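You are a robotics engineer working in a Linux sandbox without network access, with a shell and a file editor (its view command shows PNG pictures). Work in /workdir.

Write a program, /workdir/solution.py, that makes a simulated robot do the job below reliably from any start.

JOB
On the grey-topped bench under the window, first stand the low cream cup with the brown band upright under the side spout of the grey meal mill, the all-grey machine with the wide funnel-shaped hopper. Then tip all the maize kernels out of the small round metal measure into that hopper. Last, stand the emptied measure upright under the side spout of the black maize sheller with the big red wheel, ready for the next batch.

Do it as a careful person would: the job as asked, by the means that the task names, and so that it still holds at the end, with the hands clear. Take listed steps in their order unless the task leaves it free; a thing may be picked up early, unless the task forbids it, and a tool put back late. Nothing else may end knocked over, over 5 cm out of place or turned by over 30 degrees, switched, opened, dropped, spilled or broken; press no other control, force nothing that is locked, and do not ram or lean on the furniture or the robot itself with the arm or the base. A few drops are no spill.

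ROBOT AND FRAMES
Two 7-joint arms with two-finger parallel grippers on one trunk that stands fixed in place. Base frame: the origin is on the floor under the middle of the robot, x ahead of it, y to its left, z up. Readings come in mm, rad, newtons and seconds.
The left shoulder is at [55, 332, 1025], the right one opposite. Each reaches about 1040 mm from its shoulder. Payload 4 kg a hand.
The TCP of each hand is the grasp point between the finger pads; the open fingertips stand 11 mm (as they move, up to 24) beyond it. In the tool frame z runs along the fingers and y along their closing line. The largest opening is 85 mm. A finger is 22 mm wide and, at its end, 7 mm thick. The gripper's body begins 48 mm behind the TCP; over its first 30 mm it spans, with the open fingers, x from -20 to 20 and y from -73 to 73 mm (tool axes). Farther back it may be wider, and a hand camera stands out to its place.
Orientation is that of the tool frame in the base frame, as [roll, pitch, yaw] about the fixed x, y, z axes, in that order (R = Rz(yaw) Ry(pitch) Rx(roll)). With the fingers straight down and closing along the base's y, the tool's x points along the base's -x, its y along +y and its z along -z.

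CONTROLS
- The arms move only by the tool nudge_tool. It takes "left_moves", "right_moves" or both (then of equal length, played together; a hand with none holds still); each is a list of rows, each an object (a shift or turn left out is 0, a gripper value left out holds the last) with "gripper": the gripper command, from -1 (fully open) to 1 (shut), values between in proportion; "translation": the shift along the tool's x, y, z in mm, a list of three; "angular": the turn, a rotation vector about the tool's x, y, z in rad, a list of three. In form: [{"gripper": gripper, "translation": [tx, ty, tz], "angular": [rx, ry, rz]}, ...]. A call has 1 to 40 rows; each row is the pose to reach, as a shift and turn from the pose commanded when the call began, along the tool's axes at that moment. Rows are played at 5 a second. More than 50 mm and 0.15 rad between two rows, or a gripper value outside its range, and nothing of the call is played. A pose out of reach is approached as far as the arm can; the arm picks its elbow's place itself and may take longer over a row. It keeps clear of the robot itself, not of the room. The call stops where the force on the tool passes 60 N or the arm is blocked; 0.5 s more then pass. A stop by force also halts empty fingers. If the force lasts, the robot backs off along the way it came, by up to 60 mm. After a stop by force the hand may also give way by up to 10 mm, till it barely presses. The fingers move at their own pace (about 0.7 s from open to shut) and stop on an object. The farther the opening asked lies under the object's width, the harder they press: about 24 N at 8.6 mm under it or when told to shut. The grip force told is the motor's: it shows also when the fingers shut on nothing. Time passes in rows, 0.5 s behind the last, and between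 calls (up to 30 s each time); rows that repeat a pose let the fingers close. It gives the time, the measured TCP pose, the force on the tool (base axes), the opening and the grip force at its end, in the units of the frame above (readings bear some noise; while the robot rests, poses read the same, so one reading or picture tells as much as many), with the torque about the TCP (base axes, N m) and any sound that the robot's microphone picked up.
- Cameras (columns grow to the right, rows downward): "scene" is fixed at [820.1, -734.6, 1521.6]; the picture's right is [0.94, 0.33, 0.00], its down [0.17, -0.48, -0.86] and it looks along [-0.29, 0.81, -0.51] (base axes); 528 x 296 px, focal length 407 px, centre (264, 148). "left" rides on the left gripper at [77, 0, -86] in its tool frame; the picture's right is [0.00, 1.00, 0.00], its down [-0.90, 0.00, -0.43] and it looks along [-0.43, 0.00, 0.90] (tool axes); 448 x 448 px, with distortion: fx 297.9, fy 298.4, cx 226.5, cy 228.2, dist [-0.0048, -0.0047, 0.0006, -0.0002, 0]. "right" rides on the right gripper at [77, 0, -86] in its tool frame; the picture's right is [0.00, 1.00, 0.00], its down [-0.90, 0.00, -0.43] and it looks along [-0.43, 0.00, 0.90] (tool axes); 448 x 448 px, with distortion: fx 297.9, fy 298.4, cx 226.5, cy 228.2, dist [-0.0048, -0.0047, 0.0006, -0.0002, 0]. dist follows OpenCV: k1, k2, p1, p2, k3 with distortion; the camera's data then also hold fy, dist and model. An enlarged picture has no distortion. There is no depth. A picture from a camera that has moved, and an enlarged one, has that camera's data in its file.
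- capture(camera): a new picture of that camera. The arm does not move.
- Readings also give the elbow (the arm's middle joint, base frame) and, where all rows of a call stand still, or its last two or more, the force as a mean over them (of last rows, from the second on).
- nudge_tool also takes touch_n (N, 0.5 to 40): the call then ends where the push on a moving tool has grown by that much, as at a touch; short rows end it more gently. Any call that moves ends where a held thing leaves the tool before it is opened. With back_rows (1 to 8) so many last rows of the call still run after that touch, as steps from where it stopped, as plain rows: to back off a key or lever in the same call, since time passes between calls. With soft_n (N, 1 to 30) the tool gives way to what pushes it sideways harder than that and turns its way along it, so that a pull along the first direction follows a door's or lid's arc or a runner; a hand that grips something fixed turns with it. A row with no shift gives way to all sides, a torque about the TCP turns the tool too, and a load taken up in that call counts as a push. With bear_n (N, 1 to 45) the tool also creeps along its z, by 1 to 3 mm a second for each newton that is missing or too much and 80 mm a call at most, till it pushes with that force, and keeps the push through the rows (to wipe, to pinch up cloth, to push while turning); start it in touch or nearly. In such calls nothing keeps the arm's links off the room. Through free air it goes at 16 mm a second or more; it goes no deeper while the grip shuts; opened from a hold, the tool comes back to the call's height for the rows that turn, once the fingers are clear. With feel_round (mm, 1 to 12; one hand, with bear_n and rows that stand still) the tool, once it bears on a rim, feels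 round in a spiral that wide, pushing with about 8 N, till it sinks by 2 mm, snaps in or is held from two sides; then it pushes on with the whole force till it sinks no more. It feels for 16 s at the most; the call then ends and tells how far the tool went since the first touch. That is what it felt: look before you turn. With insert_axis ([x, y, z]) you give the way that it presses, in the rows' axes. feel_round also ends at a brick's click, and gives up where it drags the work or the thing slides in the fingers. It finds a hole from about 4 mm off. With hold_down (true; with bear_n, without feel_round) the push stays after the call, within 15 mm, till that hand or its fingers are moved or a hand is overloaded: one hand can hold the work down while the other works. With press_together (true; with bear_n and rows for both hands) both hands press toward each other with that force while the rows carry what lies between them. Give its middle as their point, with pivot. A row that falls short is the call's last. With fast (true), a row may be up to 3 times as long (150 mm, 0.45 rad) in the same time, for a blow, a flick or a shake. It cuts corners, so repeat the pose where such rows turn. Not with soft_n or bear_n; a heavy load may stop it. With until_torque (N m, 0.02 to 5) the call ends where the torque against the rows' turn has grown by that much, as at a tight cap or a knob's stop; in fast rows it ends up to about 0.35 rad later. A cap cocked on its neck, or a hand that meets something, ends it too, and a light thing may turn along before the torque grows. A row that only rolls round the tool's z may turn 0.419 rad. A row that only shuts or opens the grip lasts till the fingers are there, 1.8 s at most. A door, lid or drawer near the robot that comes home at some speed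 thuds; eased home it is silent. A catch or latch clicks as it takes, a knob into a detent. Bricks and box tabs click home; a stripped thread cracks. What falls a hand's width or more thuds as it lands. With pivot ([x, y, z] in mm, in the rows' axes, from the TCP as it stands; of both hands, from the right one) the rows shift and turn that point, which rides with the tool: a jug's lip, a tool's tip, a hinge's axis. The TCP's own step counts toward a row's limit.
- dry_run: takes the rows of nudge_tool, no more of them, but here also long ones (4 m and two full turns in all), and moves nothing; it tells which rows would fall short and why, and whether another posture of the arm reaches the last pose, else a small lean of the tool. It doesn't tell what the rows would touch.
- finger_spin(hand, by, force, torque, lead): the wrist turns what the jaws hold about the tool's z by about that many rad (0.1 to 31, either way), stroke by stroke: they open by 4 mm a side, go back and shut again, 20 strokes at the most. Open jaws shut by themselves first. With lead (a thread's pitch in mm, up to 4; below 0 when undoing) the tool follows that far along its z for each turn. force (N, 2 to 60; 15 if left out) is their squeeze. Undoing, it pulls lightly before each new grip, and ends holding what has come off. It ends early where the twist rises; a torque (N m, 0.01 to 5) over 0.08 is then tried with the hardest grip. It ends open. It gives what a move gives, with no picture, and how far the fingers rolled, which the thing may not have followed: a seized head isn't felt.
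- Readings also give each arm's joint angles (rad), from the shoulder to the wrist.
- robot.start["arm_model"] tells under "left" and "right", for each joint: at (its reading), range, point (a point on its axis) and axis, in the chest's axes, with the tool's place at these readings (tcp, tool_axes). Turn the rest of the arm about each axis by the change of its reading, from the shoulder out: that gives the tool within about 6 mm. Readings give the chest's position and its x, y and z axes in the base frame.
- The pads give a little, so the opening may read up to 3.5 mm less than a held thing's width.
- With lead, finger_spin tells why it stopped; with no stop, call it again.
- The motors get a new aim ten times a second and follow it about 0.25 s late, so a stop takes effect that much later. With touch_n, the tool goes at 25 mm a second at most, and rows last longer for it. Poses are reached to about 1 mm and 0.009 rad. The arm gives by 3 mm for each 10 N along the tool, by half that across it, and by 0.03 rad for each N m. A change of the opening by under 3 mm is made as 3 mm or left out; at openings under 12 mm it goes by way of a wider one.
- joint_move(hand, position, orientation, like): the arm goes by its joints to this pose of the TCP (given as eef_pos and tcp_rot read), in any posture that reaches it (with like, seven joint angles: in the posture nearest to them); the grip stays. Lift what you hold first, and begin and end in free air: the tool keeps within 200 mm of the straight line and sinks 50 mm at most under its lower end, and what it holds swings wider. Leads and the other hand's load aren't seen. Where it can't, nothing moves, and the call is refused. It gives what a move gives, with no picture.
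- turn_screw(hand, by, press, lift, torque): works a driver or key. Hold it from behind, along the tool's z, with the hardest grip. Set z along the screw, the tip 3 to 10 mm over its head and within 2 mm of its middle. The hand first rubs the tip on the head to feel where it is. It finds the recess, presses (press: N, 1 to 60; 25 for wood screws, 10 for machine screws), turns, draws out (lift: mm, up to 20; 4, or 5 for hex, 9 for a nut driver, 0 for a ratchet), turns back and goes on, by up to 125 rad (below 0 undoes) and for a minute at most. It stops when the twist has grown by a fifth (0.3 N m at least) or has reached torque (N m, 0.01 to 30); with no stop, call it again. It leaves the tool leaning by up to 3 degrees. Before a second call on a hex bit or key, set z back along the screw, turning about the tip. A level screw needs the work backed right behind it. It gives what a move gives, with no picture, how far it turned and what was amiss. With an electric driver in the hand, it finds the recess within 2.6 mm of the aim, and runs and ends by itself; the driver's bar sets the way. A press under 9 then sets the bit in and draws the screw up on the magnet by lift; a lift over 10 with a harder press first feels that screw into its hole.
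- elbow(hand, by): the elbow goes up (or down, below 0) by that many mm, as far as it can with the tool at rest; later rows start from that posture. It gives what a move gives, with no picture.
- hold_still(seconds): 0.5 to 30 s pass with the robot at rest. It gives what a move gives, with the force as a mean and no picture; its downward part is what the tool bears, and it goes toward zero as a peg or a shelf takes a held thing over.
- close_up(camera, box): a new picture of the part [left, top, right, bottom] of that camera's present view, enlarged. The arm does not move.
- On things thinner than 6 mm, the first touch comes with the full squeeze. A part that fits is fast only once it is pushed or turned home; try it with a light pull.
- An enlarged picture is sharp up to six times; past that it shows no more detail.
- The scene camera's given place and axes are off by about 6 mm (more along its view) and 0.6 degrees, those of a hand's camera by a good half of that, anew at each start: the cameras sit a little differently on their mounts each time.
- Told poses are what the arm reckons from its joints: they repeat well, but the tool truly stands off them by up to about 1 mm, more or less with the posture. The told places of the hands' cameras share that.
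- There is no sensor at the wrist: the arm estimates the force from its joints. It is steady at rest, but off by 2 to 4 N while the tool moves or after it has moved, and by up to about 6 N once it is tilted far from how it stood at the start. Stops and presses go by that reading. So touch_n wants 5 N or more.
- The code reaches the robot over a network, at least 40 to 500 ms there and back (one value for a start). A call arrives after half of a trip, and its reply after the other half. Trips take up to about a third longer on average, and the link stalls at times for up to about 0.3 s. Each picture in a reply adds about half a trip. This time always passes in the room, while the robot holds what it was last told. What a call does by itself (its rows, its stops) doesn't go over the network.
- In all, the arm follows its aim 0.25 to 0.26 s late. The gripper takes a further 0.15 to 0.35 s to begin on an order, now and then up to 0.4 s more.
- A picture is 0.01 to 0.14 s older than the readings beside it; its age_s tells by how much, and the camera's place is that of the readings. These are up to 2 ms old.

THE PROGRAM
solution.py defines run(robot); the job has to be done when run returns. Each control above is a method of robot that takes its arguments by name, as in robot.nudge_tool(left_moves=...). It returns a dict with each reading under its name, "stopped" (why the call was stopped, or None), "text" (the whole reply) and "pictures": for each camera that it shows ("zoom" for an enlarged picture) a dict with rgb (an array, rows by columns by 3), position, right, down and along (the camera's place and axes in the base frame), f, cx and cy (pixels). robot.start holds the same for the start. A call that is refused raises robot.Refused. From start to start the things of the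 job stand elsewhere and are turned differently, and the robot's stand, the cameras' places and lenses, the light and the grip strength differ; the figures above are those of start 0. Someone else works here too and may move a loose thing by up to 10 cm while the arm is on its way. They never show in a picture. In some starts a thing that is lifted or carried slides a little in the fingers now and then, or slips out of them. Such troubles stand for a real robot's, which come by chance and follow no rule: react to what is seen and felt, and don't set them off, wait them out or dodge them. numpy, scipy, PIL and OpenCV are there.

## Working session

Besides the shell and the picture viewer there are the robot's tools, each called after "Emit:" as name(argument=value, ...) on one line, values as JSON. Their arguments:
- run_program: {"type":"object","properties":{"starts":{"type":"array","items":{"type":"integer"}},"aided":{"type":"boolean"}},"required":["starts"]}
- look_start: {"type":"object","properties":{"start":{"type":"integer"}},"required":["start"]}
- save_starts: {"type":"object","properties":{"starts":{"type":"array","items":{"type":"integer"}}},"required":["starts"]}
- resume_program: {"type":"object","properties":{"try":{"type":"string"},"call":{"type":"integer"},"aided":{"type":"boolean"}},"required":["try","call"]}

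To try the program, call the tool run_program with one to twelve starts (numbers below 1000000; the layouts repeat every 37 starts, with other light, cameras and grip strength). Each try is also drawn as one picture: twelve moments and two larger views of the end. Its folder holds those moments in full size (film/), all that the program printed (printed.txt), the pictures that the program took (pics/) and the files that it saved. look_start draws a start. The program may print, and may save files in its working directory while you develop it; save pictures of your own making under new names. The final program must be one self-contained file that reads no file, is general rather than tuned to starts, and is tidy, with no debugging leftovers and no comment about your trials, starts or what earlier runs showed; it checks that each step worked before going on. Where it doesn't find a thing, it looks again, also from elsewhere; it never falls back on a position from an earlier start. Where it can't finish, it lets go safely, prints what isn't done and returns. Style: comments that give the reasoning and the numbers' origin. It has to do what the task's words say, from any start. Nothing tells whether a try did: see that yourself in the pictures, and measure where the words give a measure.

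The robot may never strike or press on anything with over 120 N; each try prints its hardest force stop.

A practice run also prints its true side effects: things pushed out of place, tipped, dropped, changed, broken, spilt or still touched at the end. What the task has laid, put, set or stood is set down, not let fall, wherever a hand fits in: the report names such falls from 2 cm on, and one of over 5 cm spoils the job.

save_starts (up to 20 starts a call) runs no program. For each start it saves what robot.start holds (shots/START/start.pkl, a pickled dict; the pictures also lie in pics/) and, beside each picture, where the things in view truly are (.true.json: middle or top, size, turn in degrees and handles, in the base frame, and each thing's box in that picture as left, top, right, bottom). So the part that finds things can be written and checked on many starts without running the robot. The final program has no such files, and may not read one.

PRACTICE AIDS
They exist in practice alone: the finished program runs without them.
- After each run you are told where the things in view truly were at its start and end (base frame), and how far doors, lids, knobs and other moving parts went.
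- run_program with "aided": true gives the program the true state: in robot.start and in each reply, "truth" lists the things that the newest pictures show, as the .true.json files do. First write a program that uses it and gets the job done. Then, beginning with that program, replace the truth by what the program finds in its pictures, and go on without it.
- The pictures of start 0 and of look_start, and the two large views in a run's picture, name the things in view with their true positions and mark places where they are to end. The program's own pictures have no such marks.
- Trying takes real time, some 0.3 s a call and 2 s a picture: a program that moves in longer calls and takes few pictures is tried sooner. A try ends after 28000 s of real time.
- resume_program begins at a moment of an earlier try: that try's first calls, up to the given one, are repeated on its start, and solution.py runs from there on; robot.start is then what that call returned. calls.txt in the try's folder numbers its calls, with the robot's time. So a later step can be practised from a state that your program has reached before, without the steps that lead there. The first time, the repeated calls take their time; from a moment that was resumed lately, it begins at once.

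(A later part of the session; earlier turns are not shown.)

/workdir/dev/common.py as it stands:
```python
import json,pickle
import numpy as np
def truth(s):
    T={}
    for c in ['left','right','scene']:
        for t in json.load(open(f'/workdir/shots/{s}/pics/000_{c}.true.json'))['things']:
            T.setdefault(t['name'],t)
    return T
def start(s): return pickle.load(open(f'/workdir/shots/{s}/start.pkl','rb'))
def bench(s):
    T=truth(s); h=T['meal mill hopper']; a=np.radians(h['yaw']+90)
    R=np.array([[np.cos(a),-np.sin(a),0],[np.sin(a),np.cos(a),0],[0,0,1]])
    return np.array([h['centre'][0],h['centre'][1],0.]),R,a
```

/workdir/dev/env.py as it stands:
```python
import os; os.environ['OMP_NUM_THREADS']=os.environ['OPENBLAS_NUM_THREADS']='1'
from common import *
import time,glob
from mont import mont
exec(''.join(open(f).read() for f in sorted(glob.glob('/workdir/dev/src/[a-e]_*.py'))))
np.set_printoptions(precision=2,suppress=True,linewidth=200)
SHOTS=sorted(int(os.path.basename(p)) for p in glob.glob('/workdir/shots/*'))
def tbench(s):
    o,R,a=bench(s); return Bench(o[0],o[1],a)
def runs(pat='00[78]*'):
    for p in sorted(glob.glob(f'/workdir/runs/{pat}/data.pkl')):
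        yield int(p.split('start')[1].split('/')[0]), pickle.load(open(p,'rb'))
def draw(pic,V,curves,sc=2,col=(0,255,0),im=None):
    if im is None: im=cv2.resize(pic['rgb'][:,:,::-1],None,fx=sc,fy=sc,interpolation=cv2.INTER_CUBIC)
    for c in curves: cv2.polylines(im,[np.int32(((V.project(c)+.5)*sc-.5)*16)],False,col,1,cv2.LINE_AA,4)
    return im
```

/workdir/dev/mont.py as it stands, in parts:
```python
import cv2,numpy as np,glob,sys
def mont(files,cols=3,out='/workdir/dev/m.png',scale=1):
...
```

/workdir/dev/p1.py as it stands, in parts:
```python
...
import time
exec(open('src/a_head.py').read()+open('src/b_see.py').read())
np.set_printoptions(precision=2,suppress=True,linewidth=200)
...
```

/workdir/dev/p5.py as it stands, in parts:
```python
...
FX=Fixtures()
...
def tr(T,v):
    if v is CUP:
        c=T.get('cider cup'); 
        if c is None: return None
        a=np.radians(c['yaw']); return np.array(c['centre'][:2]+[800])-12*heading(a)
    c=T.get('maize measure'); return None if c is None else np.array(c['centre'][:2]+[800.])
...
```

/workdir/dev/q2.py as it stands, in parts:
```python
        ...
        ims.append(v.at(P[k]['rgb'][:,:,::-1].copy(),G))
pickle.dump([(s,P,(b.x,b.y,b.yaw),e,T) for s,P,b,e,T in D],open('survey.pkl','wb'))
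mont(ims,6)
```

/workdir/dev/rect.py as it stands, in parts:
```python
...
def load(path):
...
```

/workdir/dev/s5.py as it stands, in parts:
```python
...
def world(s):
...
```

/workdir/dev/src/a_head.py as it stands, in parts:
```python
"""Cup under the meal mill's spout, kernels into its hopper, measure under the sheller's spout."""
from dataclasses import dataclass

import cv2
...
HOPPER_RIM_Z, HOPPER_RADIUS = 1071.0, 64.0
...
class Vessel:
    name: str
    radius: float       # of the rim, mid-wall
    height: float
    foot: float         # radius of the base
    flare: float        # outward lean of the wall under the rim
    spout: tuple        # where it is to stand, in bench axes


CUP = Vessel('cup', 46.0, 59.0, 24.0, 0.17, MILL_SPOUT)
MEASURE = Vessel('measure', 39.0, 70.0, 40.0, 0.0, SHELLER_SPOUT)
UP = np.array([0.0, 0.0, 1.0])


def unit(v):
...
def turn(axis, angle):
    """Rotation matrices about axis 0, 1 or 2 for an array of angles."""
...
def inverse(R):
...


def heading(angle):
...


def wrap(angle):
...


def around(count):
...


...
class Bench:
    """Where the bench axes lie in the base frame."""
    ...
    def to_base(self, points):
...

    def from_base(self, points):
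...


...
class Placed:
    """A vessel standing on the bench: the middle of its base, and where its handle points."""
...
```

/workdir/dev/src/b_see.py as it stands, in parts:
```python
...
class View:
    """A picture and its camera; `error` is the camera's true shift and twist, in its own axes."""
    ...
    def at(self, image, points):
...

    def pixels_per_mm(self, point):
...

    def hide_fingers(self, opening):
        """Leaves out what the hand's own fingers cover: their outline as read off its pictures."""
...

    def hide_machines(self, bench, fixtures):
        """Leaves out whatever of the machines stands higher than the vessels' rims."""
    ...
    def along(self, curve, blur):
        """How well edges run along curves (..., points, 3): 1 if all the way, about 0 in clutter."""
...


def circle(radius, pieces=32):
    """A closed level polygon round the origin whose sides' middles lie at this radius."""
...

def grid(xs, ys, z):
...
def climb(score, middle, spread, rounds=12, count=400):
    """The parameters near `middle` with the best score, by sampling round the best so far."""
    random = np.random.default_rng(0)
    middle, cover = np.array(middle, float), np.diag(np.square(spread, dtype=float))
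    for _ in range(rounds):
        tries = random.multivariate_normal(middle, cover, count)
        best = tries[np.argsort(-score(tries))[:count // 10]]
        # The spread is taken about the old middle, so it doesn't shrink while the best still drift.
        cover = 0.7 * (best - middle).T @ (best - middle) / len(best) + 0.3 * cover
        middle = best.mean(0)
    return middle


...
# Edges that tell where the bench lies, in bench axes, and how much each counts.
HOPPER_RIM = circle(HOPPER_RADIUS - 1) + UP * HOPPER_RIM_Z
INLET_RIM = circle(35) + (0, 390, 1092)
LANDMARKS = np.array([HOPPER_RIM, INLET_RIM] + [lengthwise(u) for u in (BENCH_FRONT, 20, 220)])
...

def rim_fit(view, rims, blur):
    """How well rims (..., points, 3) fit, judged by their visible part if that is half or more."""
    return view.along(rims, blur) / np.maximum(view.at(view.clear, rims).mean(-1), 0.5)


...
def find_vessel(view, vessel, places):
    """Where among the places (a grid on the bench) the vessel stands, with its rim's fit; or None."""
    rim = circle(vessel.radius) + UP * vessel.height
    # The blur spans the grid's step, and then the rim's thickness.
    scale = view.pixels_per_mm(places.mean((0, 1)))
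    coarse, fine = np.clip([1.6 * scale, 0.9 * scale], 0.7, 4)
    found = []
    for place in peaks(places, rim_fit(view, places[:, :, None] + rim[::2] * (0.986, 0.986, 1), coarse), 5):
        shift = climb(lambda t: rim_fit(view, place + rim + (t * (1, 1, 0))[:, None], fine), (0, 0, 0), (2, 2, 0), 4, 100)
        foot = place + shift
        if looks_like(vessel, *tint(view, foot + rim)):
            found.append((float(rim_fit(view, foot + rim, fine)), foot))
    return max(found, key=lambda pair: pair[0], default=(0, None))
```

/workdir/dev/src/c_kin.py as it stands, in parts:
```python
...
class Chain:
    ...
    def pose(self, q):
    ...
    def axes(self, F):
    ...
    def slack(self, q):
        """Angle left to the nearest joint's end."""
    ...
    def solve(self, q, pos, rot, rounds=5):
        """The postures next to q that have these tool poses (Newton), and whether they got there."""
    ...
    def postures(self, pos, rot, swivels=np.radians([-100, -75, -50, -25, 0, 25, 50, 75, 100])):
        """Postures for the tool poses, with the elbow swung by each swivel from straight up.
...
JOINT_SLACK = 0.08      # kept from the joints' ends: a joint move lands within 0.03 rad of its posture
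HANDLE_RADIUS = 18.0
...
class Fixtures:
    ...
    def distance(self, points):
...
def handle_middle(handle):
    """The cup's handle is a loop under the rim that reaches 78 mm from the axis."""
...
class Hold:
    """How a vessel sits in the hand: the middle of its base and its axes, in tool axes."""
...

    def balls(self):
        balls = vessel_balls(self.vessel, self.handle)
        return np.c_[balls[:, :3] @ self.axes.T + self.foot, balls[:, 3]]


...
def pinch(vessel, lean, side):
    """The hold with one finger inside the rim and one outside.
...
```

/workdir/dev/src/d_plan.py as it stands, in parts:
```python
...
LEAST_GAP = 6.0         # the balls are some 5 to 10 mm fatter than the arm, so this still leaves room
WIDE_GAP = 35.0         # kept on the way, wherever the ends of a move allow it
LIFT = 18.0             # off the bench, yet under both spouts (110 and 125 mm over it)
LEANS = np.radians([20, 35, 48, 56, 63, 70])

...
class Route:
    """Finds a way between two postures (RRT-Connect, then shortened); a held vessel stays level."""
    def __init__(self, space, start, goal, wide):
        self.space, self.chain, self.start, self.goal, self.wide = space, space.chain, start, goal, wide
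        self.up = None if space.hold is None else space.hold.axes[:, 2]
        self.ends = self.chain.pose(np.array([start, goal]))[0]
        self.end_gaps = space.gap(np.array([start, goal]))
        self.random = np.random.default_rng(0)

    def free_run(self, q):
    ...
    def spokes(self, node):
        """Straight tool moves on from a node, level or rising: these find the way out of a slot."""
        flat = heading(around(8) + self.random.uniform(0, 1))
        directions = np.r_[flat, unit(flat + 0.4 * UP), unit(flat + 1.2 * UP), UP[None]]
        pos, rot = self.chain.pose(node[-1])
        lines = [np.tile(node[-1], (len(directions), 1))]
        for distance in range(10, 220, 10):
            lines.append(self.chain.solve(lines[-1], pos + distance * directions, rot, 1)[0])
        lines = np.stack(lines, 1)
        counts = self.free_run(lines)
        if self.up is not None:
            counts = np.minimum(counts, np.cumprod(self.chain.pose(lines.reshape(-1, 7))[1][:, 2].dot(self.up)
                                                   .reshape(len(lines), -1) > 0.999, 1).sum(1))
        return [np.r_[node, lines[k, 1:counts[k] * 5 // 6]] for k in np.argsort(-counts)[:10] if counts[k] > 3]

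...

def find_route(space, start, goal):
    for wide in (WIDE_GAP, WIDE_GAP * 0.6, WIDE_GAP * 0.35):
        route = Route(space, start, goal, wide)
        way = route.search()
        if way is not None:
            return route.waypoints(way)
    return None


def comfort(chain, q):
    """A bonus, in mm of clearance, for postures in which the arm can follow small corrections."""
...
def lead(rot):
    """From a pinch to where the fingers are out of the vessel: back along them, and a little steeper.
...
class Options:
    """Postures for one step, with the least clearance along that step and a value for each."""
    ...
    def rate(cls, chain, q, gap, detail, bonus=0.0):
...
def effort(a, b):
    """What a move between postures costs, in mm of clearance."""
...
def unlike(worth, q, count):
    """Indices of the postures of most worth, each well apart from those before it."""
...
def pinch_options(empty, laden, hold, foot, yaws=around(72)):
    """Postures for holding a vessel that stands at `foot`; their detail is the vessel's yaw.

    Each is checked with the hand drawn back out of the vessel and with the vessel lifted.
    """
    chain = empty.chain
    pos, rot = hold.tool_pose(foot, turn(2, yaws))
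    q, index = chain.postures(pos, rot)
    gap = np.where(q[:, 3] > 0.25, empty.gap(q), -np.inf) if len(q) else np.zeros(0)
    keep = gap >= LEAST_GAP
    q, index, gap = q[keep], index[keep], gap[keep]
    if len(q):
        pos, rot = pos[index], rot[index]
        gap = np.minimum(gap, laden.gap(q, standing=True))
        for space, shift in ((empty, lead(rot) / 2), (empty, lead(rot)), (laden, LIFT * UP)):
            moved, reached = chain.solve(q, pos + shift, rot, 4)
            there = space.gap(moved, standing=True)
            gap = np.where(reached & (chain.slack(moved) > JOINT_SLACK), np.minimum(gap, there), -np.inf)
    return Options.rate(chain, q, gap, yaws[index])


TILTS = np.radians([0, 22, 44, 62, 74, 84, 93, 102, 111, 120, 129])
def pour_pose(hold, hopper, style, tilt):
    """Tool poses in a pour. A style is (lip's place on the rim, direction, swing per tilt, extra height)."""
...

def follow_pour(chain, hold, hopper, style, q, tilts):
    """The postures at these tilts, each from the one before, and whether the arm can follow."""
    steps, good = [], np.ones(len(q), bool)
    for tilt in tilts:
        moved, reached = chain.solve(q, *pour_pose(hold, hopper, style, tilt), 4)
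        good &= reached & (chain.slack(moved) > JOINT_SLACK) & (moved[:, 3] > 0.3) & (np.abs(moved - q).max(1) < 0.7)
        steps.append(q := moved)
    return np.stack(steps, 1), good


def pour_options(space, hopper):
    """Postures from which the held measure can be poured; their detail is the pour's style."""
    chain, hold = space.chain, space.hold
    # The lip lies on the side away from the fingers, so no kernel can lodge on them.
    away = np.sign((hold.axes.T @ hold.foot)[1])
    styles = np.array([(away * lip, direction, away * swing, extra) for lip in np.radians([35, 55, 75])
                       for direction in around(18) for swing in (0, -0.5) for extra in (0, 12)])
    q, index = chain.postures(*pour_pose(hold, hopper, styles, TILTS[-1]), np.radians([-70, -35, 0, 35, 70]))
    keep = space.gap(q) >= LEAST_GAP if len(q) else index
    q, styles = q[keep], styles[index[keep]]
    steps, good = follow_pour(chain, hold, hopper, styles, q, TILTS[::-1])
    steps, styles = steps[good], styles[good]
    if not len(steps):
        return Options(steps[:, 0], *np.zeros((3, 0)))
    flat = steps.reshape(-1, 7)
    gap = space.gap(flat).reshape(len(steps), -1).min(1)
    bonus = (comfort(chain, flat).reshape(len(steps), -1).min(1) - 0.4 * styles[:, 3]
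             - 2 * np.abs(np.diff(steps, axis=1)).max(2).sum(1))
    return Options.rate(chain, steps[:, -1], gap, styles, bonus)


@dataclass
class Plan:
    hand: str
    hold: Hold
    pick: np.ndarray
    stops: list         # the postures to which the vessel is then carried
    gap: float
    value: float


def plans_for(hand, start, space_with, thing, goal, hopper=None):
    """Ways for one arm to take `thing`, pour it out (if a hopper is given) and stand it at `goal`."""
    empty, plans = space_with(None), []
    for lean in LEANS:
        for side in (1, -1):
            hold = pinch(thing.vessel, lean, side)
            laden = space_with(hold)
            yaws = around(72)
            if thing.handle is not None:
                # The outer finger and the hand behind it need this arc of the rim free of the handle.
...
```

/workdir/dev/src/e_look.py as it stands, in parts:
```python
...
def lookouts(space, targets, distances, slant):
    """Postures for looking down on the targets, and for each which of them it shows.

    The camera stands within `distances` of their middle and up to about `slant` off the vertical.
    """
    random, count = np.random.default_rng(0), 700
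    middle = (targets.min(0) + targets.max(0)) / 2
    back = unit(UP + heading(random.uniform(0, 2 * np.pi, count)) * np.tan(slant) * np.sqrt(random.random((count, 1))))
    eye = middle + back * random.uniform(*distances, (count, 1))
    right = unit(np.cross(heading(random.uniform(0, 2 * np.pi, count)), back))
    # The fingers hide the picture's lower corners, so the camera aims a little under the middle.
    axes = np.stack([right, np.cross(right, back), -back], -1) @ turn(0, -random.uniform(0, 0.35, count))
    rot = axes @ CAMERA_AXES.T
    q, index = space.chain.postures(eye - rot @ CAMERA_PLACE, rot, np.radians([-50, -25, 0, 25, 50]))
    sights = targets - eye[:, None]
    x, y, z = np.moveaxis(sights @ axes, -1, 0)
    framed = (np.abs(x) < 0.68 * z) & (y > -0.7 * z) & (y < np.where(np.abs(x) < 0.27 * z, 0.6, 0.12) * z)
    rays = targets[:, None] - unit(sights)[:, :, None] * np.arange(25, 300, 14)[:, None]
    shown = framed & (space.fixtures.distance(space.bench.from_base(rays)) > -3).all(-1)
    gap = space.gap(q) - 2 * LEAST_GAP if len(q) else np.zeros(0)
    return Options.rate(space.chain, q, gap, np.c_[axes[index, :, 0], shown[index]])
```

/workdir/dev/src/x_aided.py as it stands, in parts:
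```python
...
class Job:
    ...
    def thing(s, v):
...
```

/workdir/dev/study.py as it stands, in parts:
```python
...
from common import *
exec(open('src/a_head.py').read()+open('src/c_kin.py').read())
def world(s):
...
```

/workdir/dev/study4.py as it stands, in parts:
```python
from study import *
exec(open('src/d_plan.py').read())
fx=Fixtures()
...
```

View /workdir/dev/m.png

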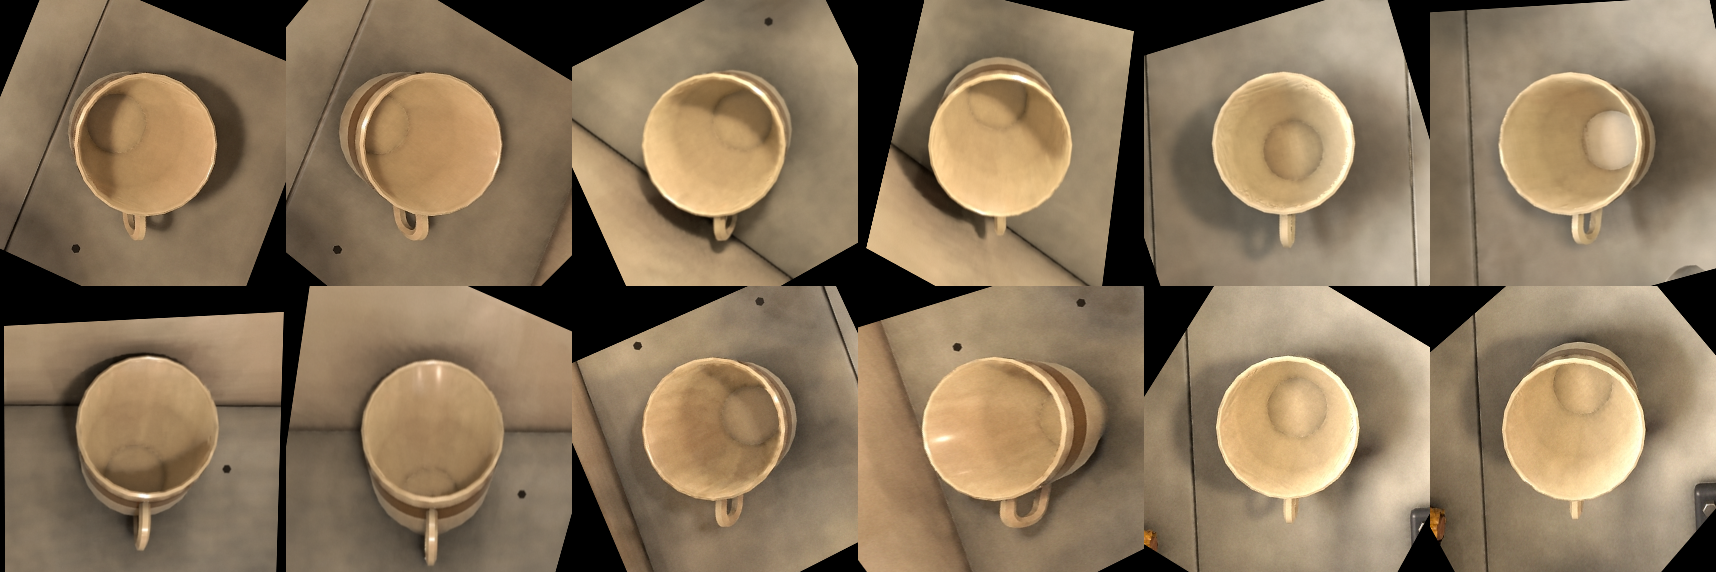

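```bash
cd /workdir/dev; python3 - <<'E'
import re
p='src/a_head.py'; s=open(p).read()
s=s.replace("""    radius: float       # of the rim, mid-wall
""","""    radius: float       # at the rim, mid-wall
    outline: float      # radius of the rim's clearest edge in pictures
""").replace("Vessel('cup', 46.0, 59.0,","Vessel('cup', 46.0, 49.3, 59.0,").replace("Vessel('measure', 39.0, 70.0,","Vessel('measure', 39.0, 39.0, 70.0,")
open(p,'w').write(s)
p='src/b_see.py'; s=open(p).read()
s=s.replace("rim = circle(vessel.radius) + UP * vessel.height\n    # The blur","rim = rim_of(vessel)\n    # The blur")
s=s.replace('''def rim_fit(''','''def rim_of(vessel):
    return circle(vessel.outline) + UP * vessel.height


def rim_fit(''')
s=s.replace("HOPPER_RIM = circle(HOPPER_RADIUS - 1)","HOPPER_RIM = circle(HOPPER_RADIUS - 2)").replace("circle(35) + (0, 390","circle(34.5) + (0, 390")
s+='''

def handle_signs(view, foot):
    """For each of HANDLE_WAYS, how much the view looks like the cup's handle pointing that way.

    From above it is a bright bar, 9 mm wide, from the rim to 66 mm off the axis.
    """
    bar = np.linspace((53, 0, 55), (66, 0, 52), 6)
    lines = foot + (bar + np.array([0, -4.5, 4.5, -9, 9])[:, None, None] * (0, 1, 0)) @ inverse(turn(2, HANDLE_WAYS))[:, None]
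    edges = view.along(lines[:, 1:3], max(0.7, 1.2 * view.pixels_per_mm(foot))).mean(1)
    brightness = view.at(view.colour[..., 0], lines).mean(-1)
    ridge = np.clip((brightness[:, :1] - brightness[:, 3:]) / 0.2, -1, 1).mean(1)
    return (edges + ridge) / 2 * view.at(view.clear, lines).min((1, 2))


HANDLE_WAYS = around(120)
'''
open(p,'w').write(s)
E
cat > q3.py <<'E'
from env import *
from p5 import tr,FX
def rep(S,yaw):
    d=np.abs(wrap(HANDLE_WAYS-yaw)); return f"{np.degrees(d[S.argmax()]):3.0f} t{S[d<.15].max():.2f} f{S[d>.35].max():.2f}"
for s,P,b,err,T in pickle.load(open('survey.pkl','rb')):
    B=Bench(*b); yaw=np.radians(T['cider cup']['yaw']); o=f"{s:2}"; tot=0
    for k,p in enumerate(P):
        v=View(p,err); v.hide_fingers(85); v.hide_machines(B,FX)
        sc,f=find_vessel(v,CUP,tr(T,CUP)+grid(np.arange(-21,22,3.),np.arange(-21,22,3.),0.))
        o+=f" | {sc:.2f} e{np.linalg.norm(f-tr(T,CUP)):.1f} "+rep(handle_signs(v,f),yaw)
    print(o)
for s,d in runs():
    B=tbench(s); T={}; o=f"{s:2}"
    for e in d:
        T.update(e['truth'])
        if e['tag'] not in('survey','pre_cup','off_cup'): continue
        v=View(e['pic']); v.hide_fingers(e['width']); v.hide_machines(B,FX); yaw=np.radians(T['cider cup']['yaw'])
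        sc,f=find_vessel(v,CUP,tr(T,CUP)+grid(np.arange(-21,22,3.),np.arange(-21,22,3.),0.))
        o+=f" | {e['tag'][:3]} {sc:.2f}"+('' if f is None else f" e{np.linalg.norm(f-tr(T,CUP)):.0f} "+rep(handle_signs(v,f),yaw))
    print(o)
E
python3 q3.py
```

```text
 0 | 0.86 e1.0   2 t0.60 f0.13 | 0.74 e0.6   2 t0.68 f0.39 | 0.80 e2.7   1 t0.73 f0.24 | 0.72 e1.4   2 t0.77 f0.40
 3 | 0.81 e2.9   3 t0.80 f0.14 | 0.77 e0.4   3 t0.62 f0.17 | 0.82 e2.9   0 t0.63 f0.28 | 0.73 e1.5   0 t0.55 f0.25
13 | 0.87 e1.6   0 t0.90 f0.03 | 0.78 e2.4   0 t0.73 f0.21 | 0.82 e1.3   0 t0.87 f0.19 | 0.76 e0.2   0 t0.71 f0.27
20 | 0.79 e3.4   0 t0.91 f0.26 | 0.77 e2.3   0 t0.71 f0.33 | 0.77 e5.7   0 t0.81 f0.06 | 0.73 e4.9   0 t0.68 f0.26
23 | 0.79 e2.1   2 t0.63 f0.09 | 0.70 e1.1   2 t0.71 f0.21 | 0.77 e2.0   2 t0.69 f0.29 | 0.69 e1.4   2 t0.71 f0.41
27 | 0.85 e3.3   0 t0.79 f-0.04 | 0.77 e2.6   0 t0.72 f0.22 | 0.84 e3.1   0 t0.68 f0.06 | 0.75 e2.4   0 t0.62 f0.17
 2 | sur 0.79 e4   0 t0.84 f0.06 | pre 0.68 e3 138 t0.00 f0.14
13 | sur 0.81 e8   0 t0.87 f0.19 | pre 0.62 e11   3 t0.59 f0.23 | off 0.47 e12   1 t0.56 f0.34 | sur 0.00 | sur 0.00
 2 | sur 0.74 e4   0 t0.87 f0.08 | pre 0.65 e3  51 t0.00 f0.19 | off 0.64 e3  55 t0.00 f0.25 | sur 0.00 | sur 0.00
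23 | sur 0.77 e4   2 t0.53 f0.31 | pre 0.66 e8   2 t0.59 f0.14 | off 0.65 e6   1 t0.52 f0.49 | sur 0.00 | sur 0.00
27 | sur 0.76 e8   0 t0.84 f0.36 | pre 0.49 e7   3 t0.63 f0.21 | off 0.44 e5   6 t0.59 f0.47 | sur 0.42 e18  36 t-0.00 f0.00 | sur 0.48 e17  36 t-0.00 f0.00
29 | sur 0.85 e5  40 t-0.04 f0.10 | pre 0.48 e4   1 t0.66 f0.19
 3 | sur 0.77 e0   0 t0.46 f0.08 | pre 0.68 e4   0 t0.54 f0.27 | off 0.40 e6   2 t0.53 f0.27 | sur 0.00
 5 | sur 0.85 e3   2 t0.77 f0.23 | pre 0.81 e3 178 t0.00 f0.13 | off 0.63 e4  67 t-0.00 f0.16 | sur 0.00 | sur 0.00
 8 | sur 0.83 e6 162 t-0.00 f0.20 | pre 0.59 e11  54 t-0.00 f0.18 | off 0.00 | sur 0.84 e7   1 t0.86 f0.33 | sur 0.80 e7   1 t0.90 f0.18
```

```bash
cd /workdir/dev; cat > q4.py <<'E'
from env import *
from p5 import tr,FX
def fit_hold(view, hold, pos, rot, usual):
    rim = rim_of(hold.vessel) @ hold.axes.T + hold.foot
    def moved(points,t):
        return points @ inverse(Rotation.from_rotvec(t[:, 3:]).as_matrix()) + t[:, None, :3]
    def fit(t,blur): return rim_fit(view, moved(rim,t) @ rot.T + pos, blur)
    best=np.zeros(6)
    for blur,k in ((6,1.2),(2.5,.5)):
        best=climb(lambda t: fit(t,blur)-LAM*np.square(t/usual).sum(1),best,usual*k,8,300)
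    mid=hold.foot+hold.axes[:,2]*hold.vessel.height/2
    return best,moved(mid[None],best[None])[0,0],fit(best[None],2.5)[0],moved(rim,best[None])[0]@rot.T+pos
ims=[]
for LAM in (0.003,0.01):
  E=[]
  for s,d in runs('008*'):
    B=tbench(s); T={}; err={}; t0={}
    for e in d:
        T.update(e['truth'])
        if e['tag'].startswith('at_'):
            ves=CUP if 'cup' in e['tag'] else MEASURE
        if not e['hold'] or e['width']<1 or e['tag'].startswith(('pour','down')): continue
        H=Hold(ves,*e['hold'][1:]); pos,rot=e['pose']
        v=View(e['pic']); v.hide_fingers(e['width'])
        if e['tag'][:4]=='over': v.hide_machines(B,FX)
        t=time.time(); best,mid,sc,rim=fit_hold(v,H,pos,rot,np.array([4,2,4,.04,.1,.04]))
        c=T['cider cup' if ves is CUP else 'maize measure']; tm=np.array(c['centre'])-(12*heading(np.radians(c['yaw'])) if ves is CUP else 0)
        nom=H.foot+H.axes[:,2]*ves.height/2
        a=rot@nom+pos-tm; b=rot@mid+pos-tm; E.append((np.linalg.norm(a),np.linalg.norm(b)))
        if LAM==0.01 and e['tag'][:4] in('shut','over','prep'): print(s,e['tag'],'nom',a.round(),'fit',b.round(),'sc',round(sc,2),'tilt',c['tilt'],np.degrees(best[3:]).round(),round(time.time()-t,2))
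        if LAM==0.01 and e['tag'][:4] in('over',): ims.append(draw(e['pic'],v,[rim],1))
  print(LAM,np.mean(E,0),np.max(E,0))
mont(ims,4)
E
python3 q4.py
```

```text
0.003 [5.72 5.55] [15.36 10.49]
13 shut_cup nom [ 3. -0. -2.] fit [ 2.  1. -8.] sc 0.5 tilt 2 [-1. -1. -1.] 0.06
13 over_cup nom [-4. -8.  0.] fit [ 0. -2. -9.] sc 0.5 tilt 8 [-2.  6. -1.] 0.06
13 shut_measure nom [ 0. -1.  0.] fit [ 0. -4. -4.] sc 0.69 tilt 0 [-1. -4. -2.] 0.06
13 prepour nom [ 0. -1.  1.] fit [ 2. -3. -4.] sc 0.78 tilt 0 [-1. -4. -2.] 0.06
2 shut_cup nom [-1. -2. -2.] fit [-1. -2. -2.] sc 0.64 tilt 2 [-0.  0.  0.] 0.06
2 over_cup nom [ 0. -1. -1.] fit [-0. -2. -2.] sc 0.46 tilt 2 [ 0.  0. -0.] 0.06
2 shut_measure nom [-0.  0.  0.] fit [ 0. -1.  1.] sc 0.78 tilt 1 [-2. -4.  1.] 0.06
2 prepour nom [-0.  1.  0.] fit [ 0. -1.  1.] sc 0.79 tilt 1 [-3. -4.  1.] 0.06
2 over_measure nom [-4. -4.  1.] fit [ 1. -1.  3.] sc 0.52 tilt 6 [-0.  1. -1.] 0.06
23 shut_cup nom [-3. -0.  1.] fit [ 4. -0.  3.] sc 0.54 tilt 1 [-1. -0.  1.] 0.06
23 over_cup nom [-7.  0.  6.] fit [-3. -1.  7.] sc 0.34 tilt 1 [-0.  4. -0.] 0.06
23 shut_measure nom [1. 4. 3.] fit [3. 2. 8.] sc 0.72 tilt 0 [-0.  1. -0.] 0.06
23 prepour nom [-11.  -1.   5.] fit [ 0. -1. 10.] sc 0.81 tilt 5 [-1.  5. -0.] 0.06
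23 over_measure nom [ -7. -11.   7.] fit [ 2. -2. 11.] sc 0.52 tilt 8 [0. 7. 1.] 0.06
27 shut_cup nom [-1. -2. -0.] fit [-2. -1. -6.] sc 0.57 tilt 1 [-0. -0. -2.] 0.06
27 over_cup nom [-3. -3.  3.] fit [-5. -4.  2.] sc 0.23 tilt 5 [-0. -5.  0.] 0.06
27 shut_measure nom [1. 3. 3.] fit [ 3. -0. -4.] sc 0.59 tilt 1 [-1.  2. -3.] 0.06
27 prepour nom [-9. -1.  5.] fit [-1. -2.  0.] sc 0.7 tilt 4 [-3. -1. -1.] 0.06
27 over_measure nom [-11.  -6.   5.] fit [-2. -5.  0.] sc 0.42 tilt 7 [-3. -1. -0.] 0.06
29 shut_cup nom [-4. -1. -1.] fit [-2. -0. -2.] sc 0.61 tilt 1 [ 0.  3. -1.] 0.06
3 shut_cup nom [-1. -1. -3.] fit [ 1. -1. -5.] sc 0.66 tilt 3 [ 1.  2. -1.] 0.06
3 over_cup nom [ 2. -0. -2.] fit [ 2.  1. -4.] sc 0.23 tilt 3 [-0. -1. -0.] 0.06
3 shut_measure nom [-0. -0.  1.] fit [ 3.  2. -2.] sc 0.77 tilt 0 [-0.  0. -2.] 0.06
3 prepour nom [-3. -0.  5.] fit [ 1.  4. -3.] sc 0.73 tilt 5 [-0.  2. -4.] 0.06
5 shut_cup nom [-1. -1. -2.] fit [ 2. -3. -1.] sc 0.68 tilt 1 [ 1.  1. -1.] 0.06
5 over_cup nom [-2. -2. -2.] fit [ 3. -1. -4.] sc 0.57 tilt 1 [-1. -3. -0.] 0.06
5 shut_measure nom [-1.  2.  2.] fit [ 0. -1. -0.] sc 0.61 tilt 1 [-1. -4. -3.] 0.06
5 prepour nom [-9. -3.  4.] fit [-2. -4.  3.] sc 0.76 tilt 3 [-3.  0. -0.] 0.06
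5 over_measure nom [-9. -5.  4.] fit [-2. -5.  4.] sc 0.49 tilt 4 [-3.  0.  1.] 0.06
8 shut_cup nom [-3. -4.  0.] fit [-2. -3. -7.] sc 0.51 tilt 1 [-1. -1. -1.] 0.06
8 shut_measure nom [-4.  1.  0.] fit [-3.  1. -2.] sc 0.8 tilt 0 [0. 3. 1.] 0.06
8 prepour nom [-1.  4.  7.] fit [-0.  5.  2.] sc 0.63 tilt 2 [1. 1. 1.] 0.06
8 over_measure nom [-3.  2.  8.] fit [-7. -2.  3.] sc 0.24 tilt 4 [ 1. -2.  0.] 0.06
0.01 [5.72 5.34] [15.36 11.51]
```

```bash
cd /workdir/dev; cat > q5.py <<'E'
from env import *
from p5 import tr,FX
ims=[]
for s,d in runs('008*'):
    T={}
    for e in d:
        T.update(e['truth'])
        if e['tag'] not in('lift_measure','prepour','postpour','over_measure','off_measure'): continue
        v=View(e['pic']); v.hide_fingers(e['width']); c=np.array(T['maize measure']['centre'])
        G=grid(np.arange(-34,35,1.),np.arange(-34,35,1.),35.); G=G[np.hypot(G[...,0],G[...,1])<32]+c
        ok=v.at(v.clear,G)>.9; C=v.at(v.colour,G)[ok]
        ref=np.median(v.colour[v.clear<.5][-9000:],0)
        print(s,e['tag'],ok.mean().round(2),'rg',np.percentile(C[:,1],[10,50,90,99]),'gb',np.percentile(C[:,2],[10,50,90,99]),'fing',ref)
E
python3 q5.py
```

```text
13 lift_measure 0.55 rg [0.26 0.33 0.41 0.45] gb [0.29 0.51 0.89 1.02] fing [3.88 0.11 0.19]
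13 prepour 0.55 rg [0.16 0.28 0.39 0.5 ] gb [0.16 0.41 0.83 1.05] fing [5.22 0.04 0.04]
13 postpour 0.61 rg [0.05 0.07 0.08 0.09] gb [0.08 0.13 0.15 0.16] fing [5.16 0.04 0.04]Traceback (most recent call last):
  File "/workdir/dev/q5.py", line 13, in <module>
    print(s,e['tag'],ok.mean().round(2),'rg',np.percentile(C[:,1],[10,50,90,99]),'gb',np.percentile(C[:,2],[10,50,90,99]),'fing',ref)
                                             ~~~~~~~~~~~~~^^^^^^^^^^^^^^^^^^^^^^
    return _quantile_unchecked(
        a, q, axis, out, overwrite_input, method, keepdims, weights)
    return _ureduce(a,
                    func=_quantile_ureduce_func,
    ...<5 lines>...
                    overwrite_input=overwrite_input,
                    method=method)
    r = func(a, **kwargs)
    result = _quantile(arr,
                       quantiles=q,
    ...<2 lines>...
                       out=out,
                       weights=wgt)
    slices_having_nans = np.isnan(arr[-1, ...])
                                  ~~~^^^^^^^^^
IndexError: index -1 is out of bounds for axis 0 with size 0
```

```bash
cd /workdir/dev; sed -i 's/^        ref=/        if ok.sum()<9: continue\n        ref=/' q5.py; python3 q5.py
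```

```text
13 lift_measure 0.55 rg [0.26 0.33 0.41 0.45] gb [0.29 0.51 0.89 1.02] fing [3.88 0.11 0.19]
13 prepour 0.55 rg [0.16 0.28 0.39 0.5 ] gb [0.16 0.41 0.83 1.05] fing [5.22 0.04 0.04]
13 postpour 0.61 rg [0.05 0.07 0.08 0.09] gb [0.08 0.13 0.15 0.16] fing [5.16 0.04 0.04]
13 off_measure 0.01 rg [0.07 0.08 0.1  0.1 ] gb [0.14 0.16 0.17 0.18] fing [3.99 0.09 0.1 ]
2 lift_measure 0.53 rg [0.2  0.37 0.45 0.51] gb [0.09 0.59 0.82 0.94] fing [4.34 0.05 0.1 ]
2 prepour 0.53 rg [0.14 0.3  0.37 0.41] gb [0.06 0.48 0.86 1.08] fing [5.1  0.01 0.05]
2 postpour 0.64 rg [0.08 0.09 0.1  0.11] gb [0.12 0.13 0.15 0.16] fing [5.06 0.02 0.05]
2 over_measure 0.62 rg [0.03 0.07 0.09 0.11] gb [0.08 0.11 0.15 0.17] fing [4.32 0.03 0.07]
2 off_measure 0.82 rg [0.03 0.07 0.09 0.11] gb [0.08 0.12 0.14 0.16] fing [4.41 0.02 0.06]
23 lift_measure 0.51 rg [0.36 0.4  0.46 0.6 ] gb [0.52 0.63 0.9  1.17] fing [4.61 0.06 0.05]
23 prepour 0.52 rg [0.35 0.39 0.47 0.66] gb [0.54 0.71 1.17 1.55] fing [5.   0.03 0.02]
23 postpour 0.6 rg [0.14 0.17 0.18 0.2 ] gb [0.13 0.17 0.19 0.21] fing [4.99 0.03 0.03]
23 over_measure 0.6 rg [0.07 0.13 0.16 0.18] gb [0.08 0.13 0.16 0.19] fing [4.68 0.06 0.05]
23 off_measure 0.89 rg [0.08 0.13 0.15 0.17] gb [0.09 0.14 0.16 0.18] fing [4.69 0.05 0.04]
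27 lift_measure 0.52 rg [0.24 0.36 0.42 0.55] gb [0.27 0.68 1.04 1.29] fing [4.25 0.1  0.12]
27 prepour 0.52 rg [0.09 0.16 0.41 0.49] gb [0.1  0.16 0.87 1.16] fing [4.75 0.09 0.1 ]
27 postpour 0.57 rg [0.06 0.08 0.13 0.16] gb [0.08 0.1  0.17 0.21] fing [4.79 0.09 0.1 ]
27 over_measure 0.6 rg [0.06 0.08 0.11 0.14] gb [0.09 0.11 0.15 0.19] fing [4.43 0.1  0.12]
27 off_measure 0.9 rg [0.06 0.08 0.1  0.12] gb [0.09 0.11 0.14 0.18] fing [4.51 0.1  0.12]
3 lift_measure 0.47 rg [0.26 0.33 0.42 0.63] gb [0.31 0.47 0.88 1.12] fing [4.23 0.09 0.12]
3 prepour 0.46 rg [0.15 0.33 0.41 0.56] gb [0.14 0.4  1.14 1.39] fing [4.62 0.09 0.11]
5 lift_measure 0.58 rg [0.2  0.35 0.39 0.49] gb [0.18 0.56 0.74 1.07] fing [4.85 0.07 0.06]
5 prepour 0.58 rg [0.28 0.32 0.39 0.51] gb [0.36 0.49 0.81 1.07] fing [5.04 0.07 0.04]
5 postpour 0.61 rg [0.09 0.11 0.12 0.14] gb [0.09 0.12 0.13 0.15] fing [5.05 0.07 0.04]
5 over_measure 0.59 rg [0.07 0.09 0.11 0.13] gb [0.07 0.11 0.13 0.14] fing [4.8  0.07 0.05]
5 off_measure 0.88 rg [0.07 0.1  0.11 0.12] gb [0.07 0.11 0.13 0.13] fing [4.95 0.07 0.06]
8 lift_measure 0.66 rg [0.31 0.35 0.42 0.62] gb [0.48 0.66 1.   1.2 ] fing [4.46 0.03 0.04]
8 prepour 0.61 rg [0.05 0.27 0.42 0.62] gb [0.04 0.4  0.92 1.19] fing [ 4.88 -0.01 -0.01]
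8 postpour 0.56 rg [-0.03  0.06  0.11  0.14] gb [-0.01  0.08  0.14  0.17] fing [ 4.87 -0.01 -0.01]
8 over_measure 0.61 rg [-0.    0.04  0.11  0.14] gb [0.   0.05 0.12 0.15] fing [ 4.53 -0.01 -0.01]
8 off_measure 0.79 rg [0.02 0.09 0.12 0.15] gb [0.05 0.1  0.13 0.16] fing [ 4.67 -0.01 -0.01]
```

```bash
cd /workdir/dev; python3 - <<'E'
p='src/b_see.py'; s=open(p).read()
s=s.replace('''

HANDLE_WAYS = around(120)
''','')
s=s.replace('''def handle_signs(''','''HANDLE_WAYS = around(120)


def handle_signs(''')
s+='''

def find_shift(view, rim, tcp, rot):
    """How a held vessel has moved in the fingers, and its rim's fit; `rim` is in tool axes.

    Returns a shift and a rotation about the TCP. Between the pads a vessel can slide, and swing about
    their closing line, but hardly move in any other way.
    """
    usual = np.array([4, 2, 4, 0.04, 0.1, 0.04])

    def fit(tries, blur):
        moved = rim @ inverse(Rotation.from_rotvec(tries[:, 3:]).as_matrix()) + tries[:, None, :3]
        return rim_fit(view, moved @ rot.T + tcp, blur)

    best = np.zeros(6)
    for blur, spread in ((6, 1.2 * usual), (2.5, usual / 2)):
        best = climb(lambda t: fit(t, blur) - 0.005 * np.square(t / usual).sum(1), best, spread, 8)
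    return best[:3], Rotation.from_rotvec(best[3:]), fit(best[None], 2.5)[0]


def shows_kernels(view, middle, radius):
    """Whether maize shows through a round, level opening.

    Its green is over its blue by 0.7 or more, that of bare metal by 0.2; a kernel covers 50 mm^2.
    """
    steps = np.arange(-radius, radius)
    points = grid(steps, steps, 0.0)
    points = middle + points[np.linalg.norm(points, axis=-1) < radius - 7]
    return ((view.at(view.colour[..., 2], points) > 0.45) & (view.at(view.clear, points) > 0.9)).sum() > 20
'''
s=s.replace("    random = np.random.default_rng(0)\n","").replace("tries = random.multi","tries = RANDOM.multi")
open(p,'w').write(s)

p='src/a_head.py'; s=open(p).read()
s=s.replace("UP = np.array([0.0, 0.0, 1.0])\n","UP = np.array([0.0, 0.0, 1.0])\nRANDOM = np.random.default_rng(0)\n")
s=s.replace("import dataclass\n","import dataclass, replace\n")
open(p,'w').write(s)

p='src/e_look.py'; s=open(p).read()
s=s.replace("random, count = np.random.default_rng(0), 700","count = 900").replace("random.","RANDOM.")
open(p,'w').write(s)

p='src/d_plan.py'; s=open(p).read()
s=s.replace("        self.random = np.random.default_rng(0)\n","").replace("self.random.","RANDOM.")
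s=s.replace('''def find_route(space, start, goal):
    for wide in (WIDE_GAP, WIDE_GAP * 0.6, WIDE_GAP * 0.35):
        route = Route(space, start, goal, wide)
''','''def find_route(space, start, goal, wide=WIDE_GAP):
    for share in (1, 0.6, 0.35):
        route = Route(space, start, goal, wide * share)
''')
s=s.replace("LEANS = np.radians([20, 35, 48, 56, 63, 70])","LEANS = np.radians([5, 20, 35, 48, 56, 63, 70])")
i=s.index("def follow_pour"); j=s.index("def pour_options")
s=s[:i]+s[j:]
i=s.index("def pour_options"); 
s=s[:i]+'''def pour_options(space, hopper):
    """Postures from which the held measure can be poured; their detail is the posture at each tilt."""
    chain, hold = space.chain, space.hold
    # The lip lies on the side away from the fingers, so no kernel can lodge on them.
    away = np.sign((hold.axes.T @ hold.foot)[1])
    styles = np.array([(away * lip, direction, away * swing, extra) for lip in np.radians([35, 55, 75])
                       for direction in around(18) for swing in (0, -0.5) for extra in (0, 12)])
    # The last tilt is the hardest to reach, so the pour is planned backward from it.
    q, index = chain.postures(*pour_pose(hold, hopper, styles, TILTS[-1]), np.radians([-70, -35, 0, 35, 70]))
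    steps, styles, gap = q[:, None], styles[index], space.gap(q)
    for tilt in TILTS[-2::-1]:
        steps, styles, gap = (array[gap >= LEAST_GAP] for array in (steps, styles, gap))
        q, reached = chain.solve(steps[:, 0], *pour_pose(hold, hopper, styles, tilt), 4)
        follows = reached & (chain.slack(q) > JOINT_SLACK) & (q[:, 3] > 0.3) & (np.abs(q - steps[:, 0]).max(1) < 0.7)
        gap = np.where(follows, np.minimum(gap, space.gap(q)), -np.inf)
        steps = np.concatenate([q[:, None], steps], 1)
    bonus = (comfort(chain, steps.reshape(-1, 7)).reshape(-1, len(TILTS)).min(1) - 0.4 * styles[:, 3]
             - 2 * np.abs(np.diff(steps, axis=1)).max(2).sum(1))
    return Options.rate(chain, steps[:, 0], gap, steps, bonus)


def handle_room(space, goal, handles):
    """A penalty for each way that the handle of a cup standing at `goal` may point."""
    room = space.fixtures.distance(space.bench.from_base(goal + handle_middle(handles))) - HANDLE_RADIUS
    return np.where(room < LEAST_GAP + 3, -np.inf, np.minimum(room - 18, 0))


@dataclass
class Plan:
    """One arm's way to take a vessel, perhaps pour it out, and stand it elsewhere."""
    hand: str
    hold: Hold
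    stops: list         # postures: at the pinch, at the start of the pour if there is one, at the goal
    result: Placed
    value: float


def plans_for(hand, start, space_with, thing, goal, hopper=None):
    """Plans for taking `thing`, pouring it out (if a hopper is given) and standing it at `goal`."""
    empty, plans = space_with(None), []
    for lean in LEANS:
        for side in (1, -1):
            hold = pinch(thing.vessel, lean, side)
            laden = space_with(hold)
            yaws = around(72)
            if thing.handle is not None:
                # The outer finger and the hand behind it need this arc of the rim free of the handle.
                from_pinch = wrap(side * (thing.handle - yaws) - np.pi / 2)
                yaws = yaws[(from_pinch < -0.9) | (from_pinch > 1.2)]
            picks = pinch_options(empty, laden, hold, thing.foot, yaws)
            places = pinch_options(empty, laden, hold, goal) if len(picks.q) else picks
            pours = pour_options(laden, hopper) if len(places.q) and hopper is not None else places
            if not len(pours.q):
                continue
            if hopper is None:
                worth = places.value - effort(picks.q[:, None], places.q)
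                if thing.handle is not None:
                    worth += handle_room(empty, goal, thing.handle - picks.detail[:, None] + places.detail)
            else:
                onward = places.value - effort(pours.q[:, None], places.q)
                worth = pours.value + onward.max(1) - effort(picks.q[:, None], pours.q)
            # Around 50 degrees the pads lie deep on the wall and the hand is still clear of the spouts.
            total = picks.value - effort(start, picks.q) / 2 + worth.max(1) - 12 * abs(lean - 0.9)
            for i in unlike(total, picks.q, 2):
                j = worth[i].argmax()
                k = j if hopper is None else onward[j].argmax()
                held = hold if thing.handle is None else replace(hold, handle=thing.handle - picks.detail[i])
                stops = [picks.q[i]] + ([] if hopper is None else [pours.q[j]]) + [places.q[k]]
                plans.append(Plan(hand, held, stops, held.placed(goal, places.detail[k]), total[i]))
    return plans


def shifted(chain, q, shift):
    """The posture next to q with the tool moved by `shift`."""
    pos, rot = chain.pose(q)
    return chain.solve(q, pos + shift, rot)[0][0]
'''
s=s.replace("    gap = np.where(q[:, 3] > 0.25, empty.gap(q), -np.inf) if len(q) else np.zeros(0)\n","    gap = np.where(q[:, 3] > 0.25, empty.gap(q), -np.inf)\n")
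s=s.replace('''    q, index, gap = q[keep], index[keep], gap[keep]
    if len(q):
        pos, rot = pos[index], rot[index]
        gap = np.minimum(gap, laden.gap(q, standing=True))
        for space, shift in ((empty, lead(rot) / 2), (empty, lead(rot)), (laden, LIFT * UP)):
            moved, reached = chain.solve(q, pos + shift, rot, 4)
            there = space.gap(moved, standing=True)
            gap = np.where(reached & (chain.slack(moved) > JOINT_SLACK), np.minimum(gap, there), -np.inf)
''','''    q, index = q[keep], index[keep]
    pos, rot, gap = pos[index], rot[index], np.minimum(gap[keep], laden.gap(q, standing=True))
    for space, shift in ((empty, lead(rot) / 2), (empty, lead(rot)), (laden, LIFT * UP)):
        moved, reached = chain.solve(q, pos + shift, rot, 4)
        there = space.gap(moved, standing=True)
        gap = np.where(reached & (chain.slack(moved) > JOINT_SLACK), np.minimum(gap, there), -np.inf)
''')
open(p,'w').write(s)

p='src/c_kin.py'; s=open(p).read()
s=s.replace('''    def balls(self):
        balls = vessel''','''    def placed(self, foot, yaw):
        return Placed(self.vessel, foot, None if self.handle is None else self.handle + yaw)

    def balls(self):
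        balls = vessel''')
open(p,'w').write(s)
s=open('src/e_look.py').read().replace(" if len(q) else np.zeros(0)","");open('src/e_look.py','w').write(s)
E
cat > q6.py <<'E'
from s5 import *
B,ch,q,cup,me,space=world(2)
sp=space('left',[me],pinch(MEASURE,1,1))
e=np.zeros((0,7))
print(sp.gap(e).shape, ch['left'].solve(e,np.zeros((0,3)),np.zeros((0,3,3)))[0].shape)
t=time.time()
for h in ch:
  P=plans_for(h,q[h],lambda H:space(h,[cup],H),me,B.to_base((0,250,800)),B.to_base((0,0,1071))); print(len(P),time.time()-t)
  P=plans_for(h,q[h],lambda H:space(h,[me],H),cup,B.to_base((0,-118,800))); print(len(P),time.time()-t)
E
python3 q6.py
```

```text
(0,) (0, 7)
10 1.624171495437622
8 2.2568581104278564
16 5.274623155593872
8 5.977604150772095
```

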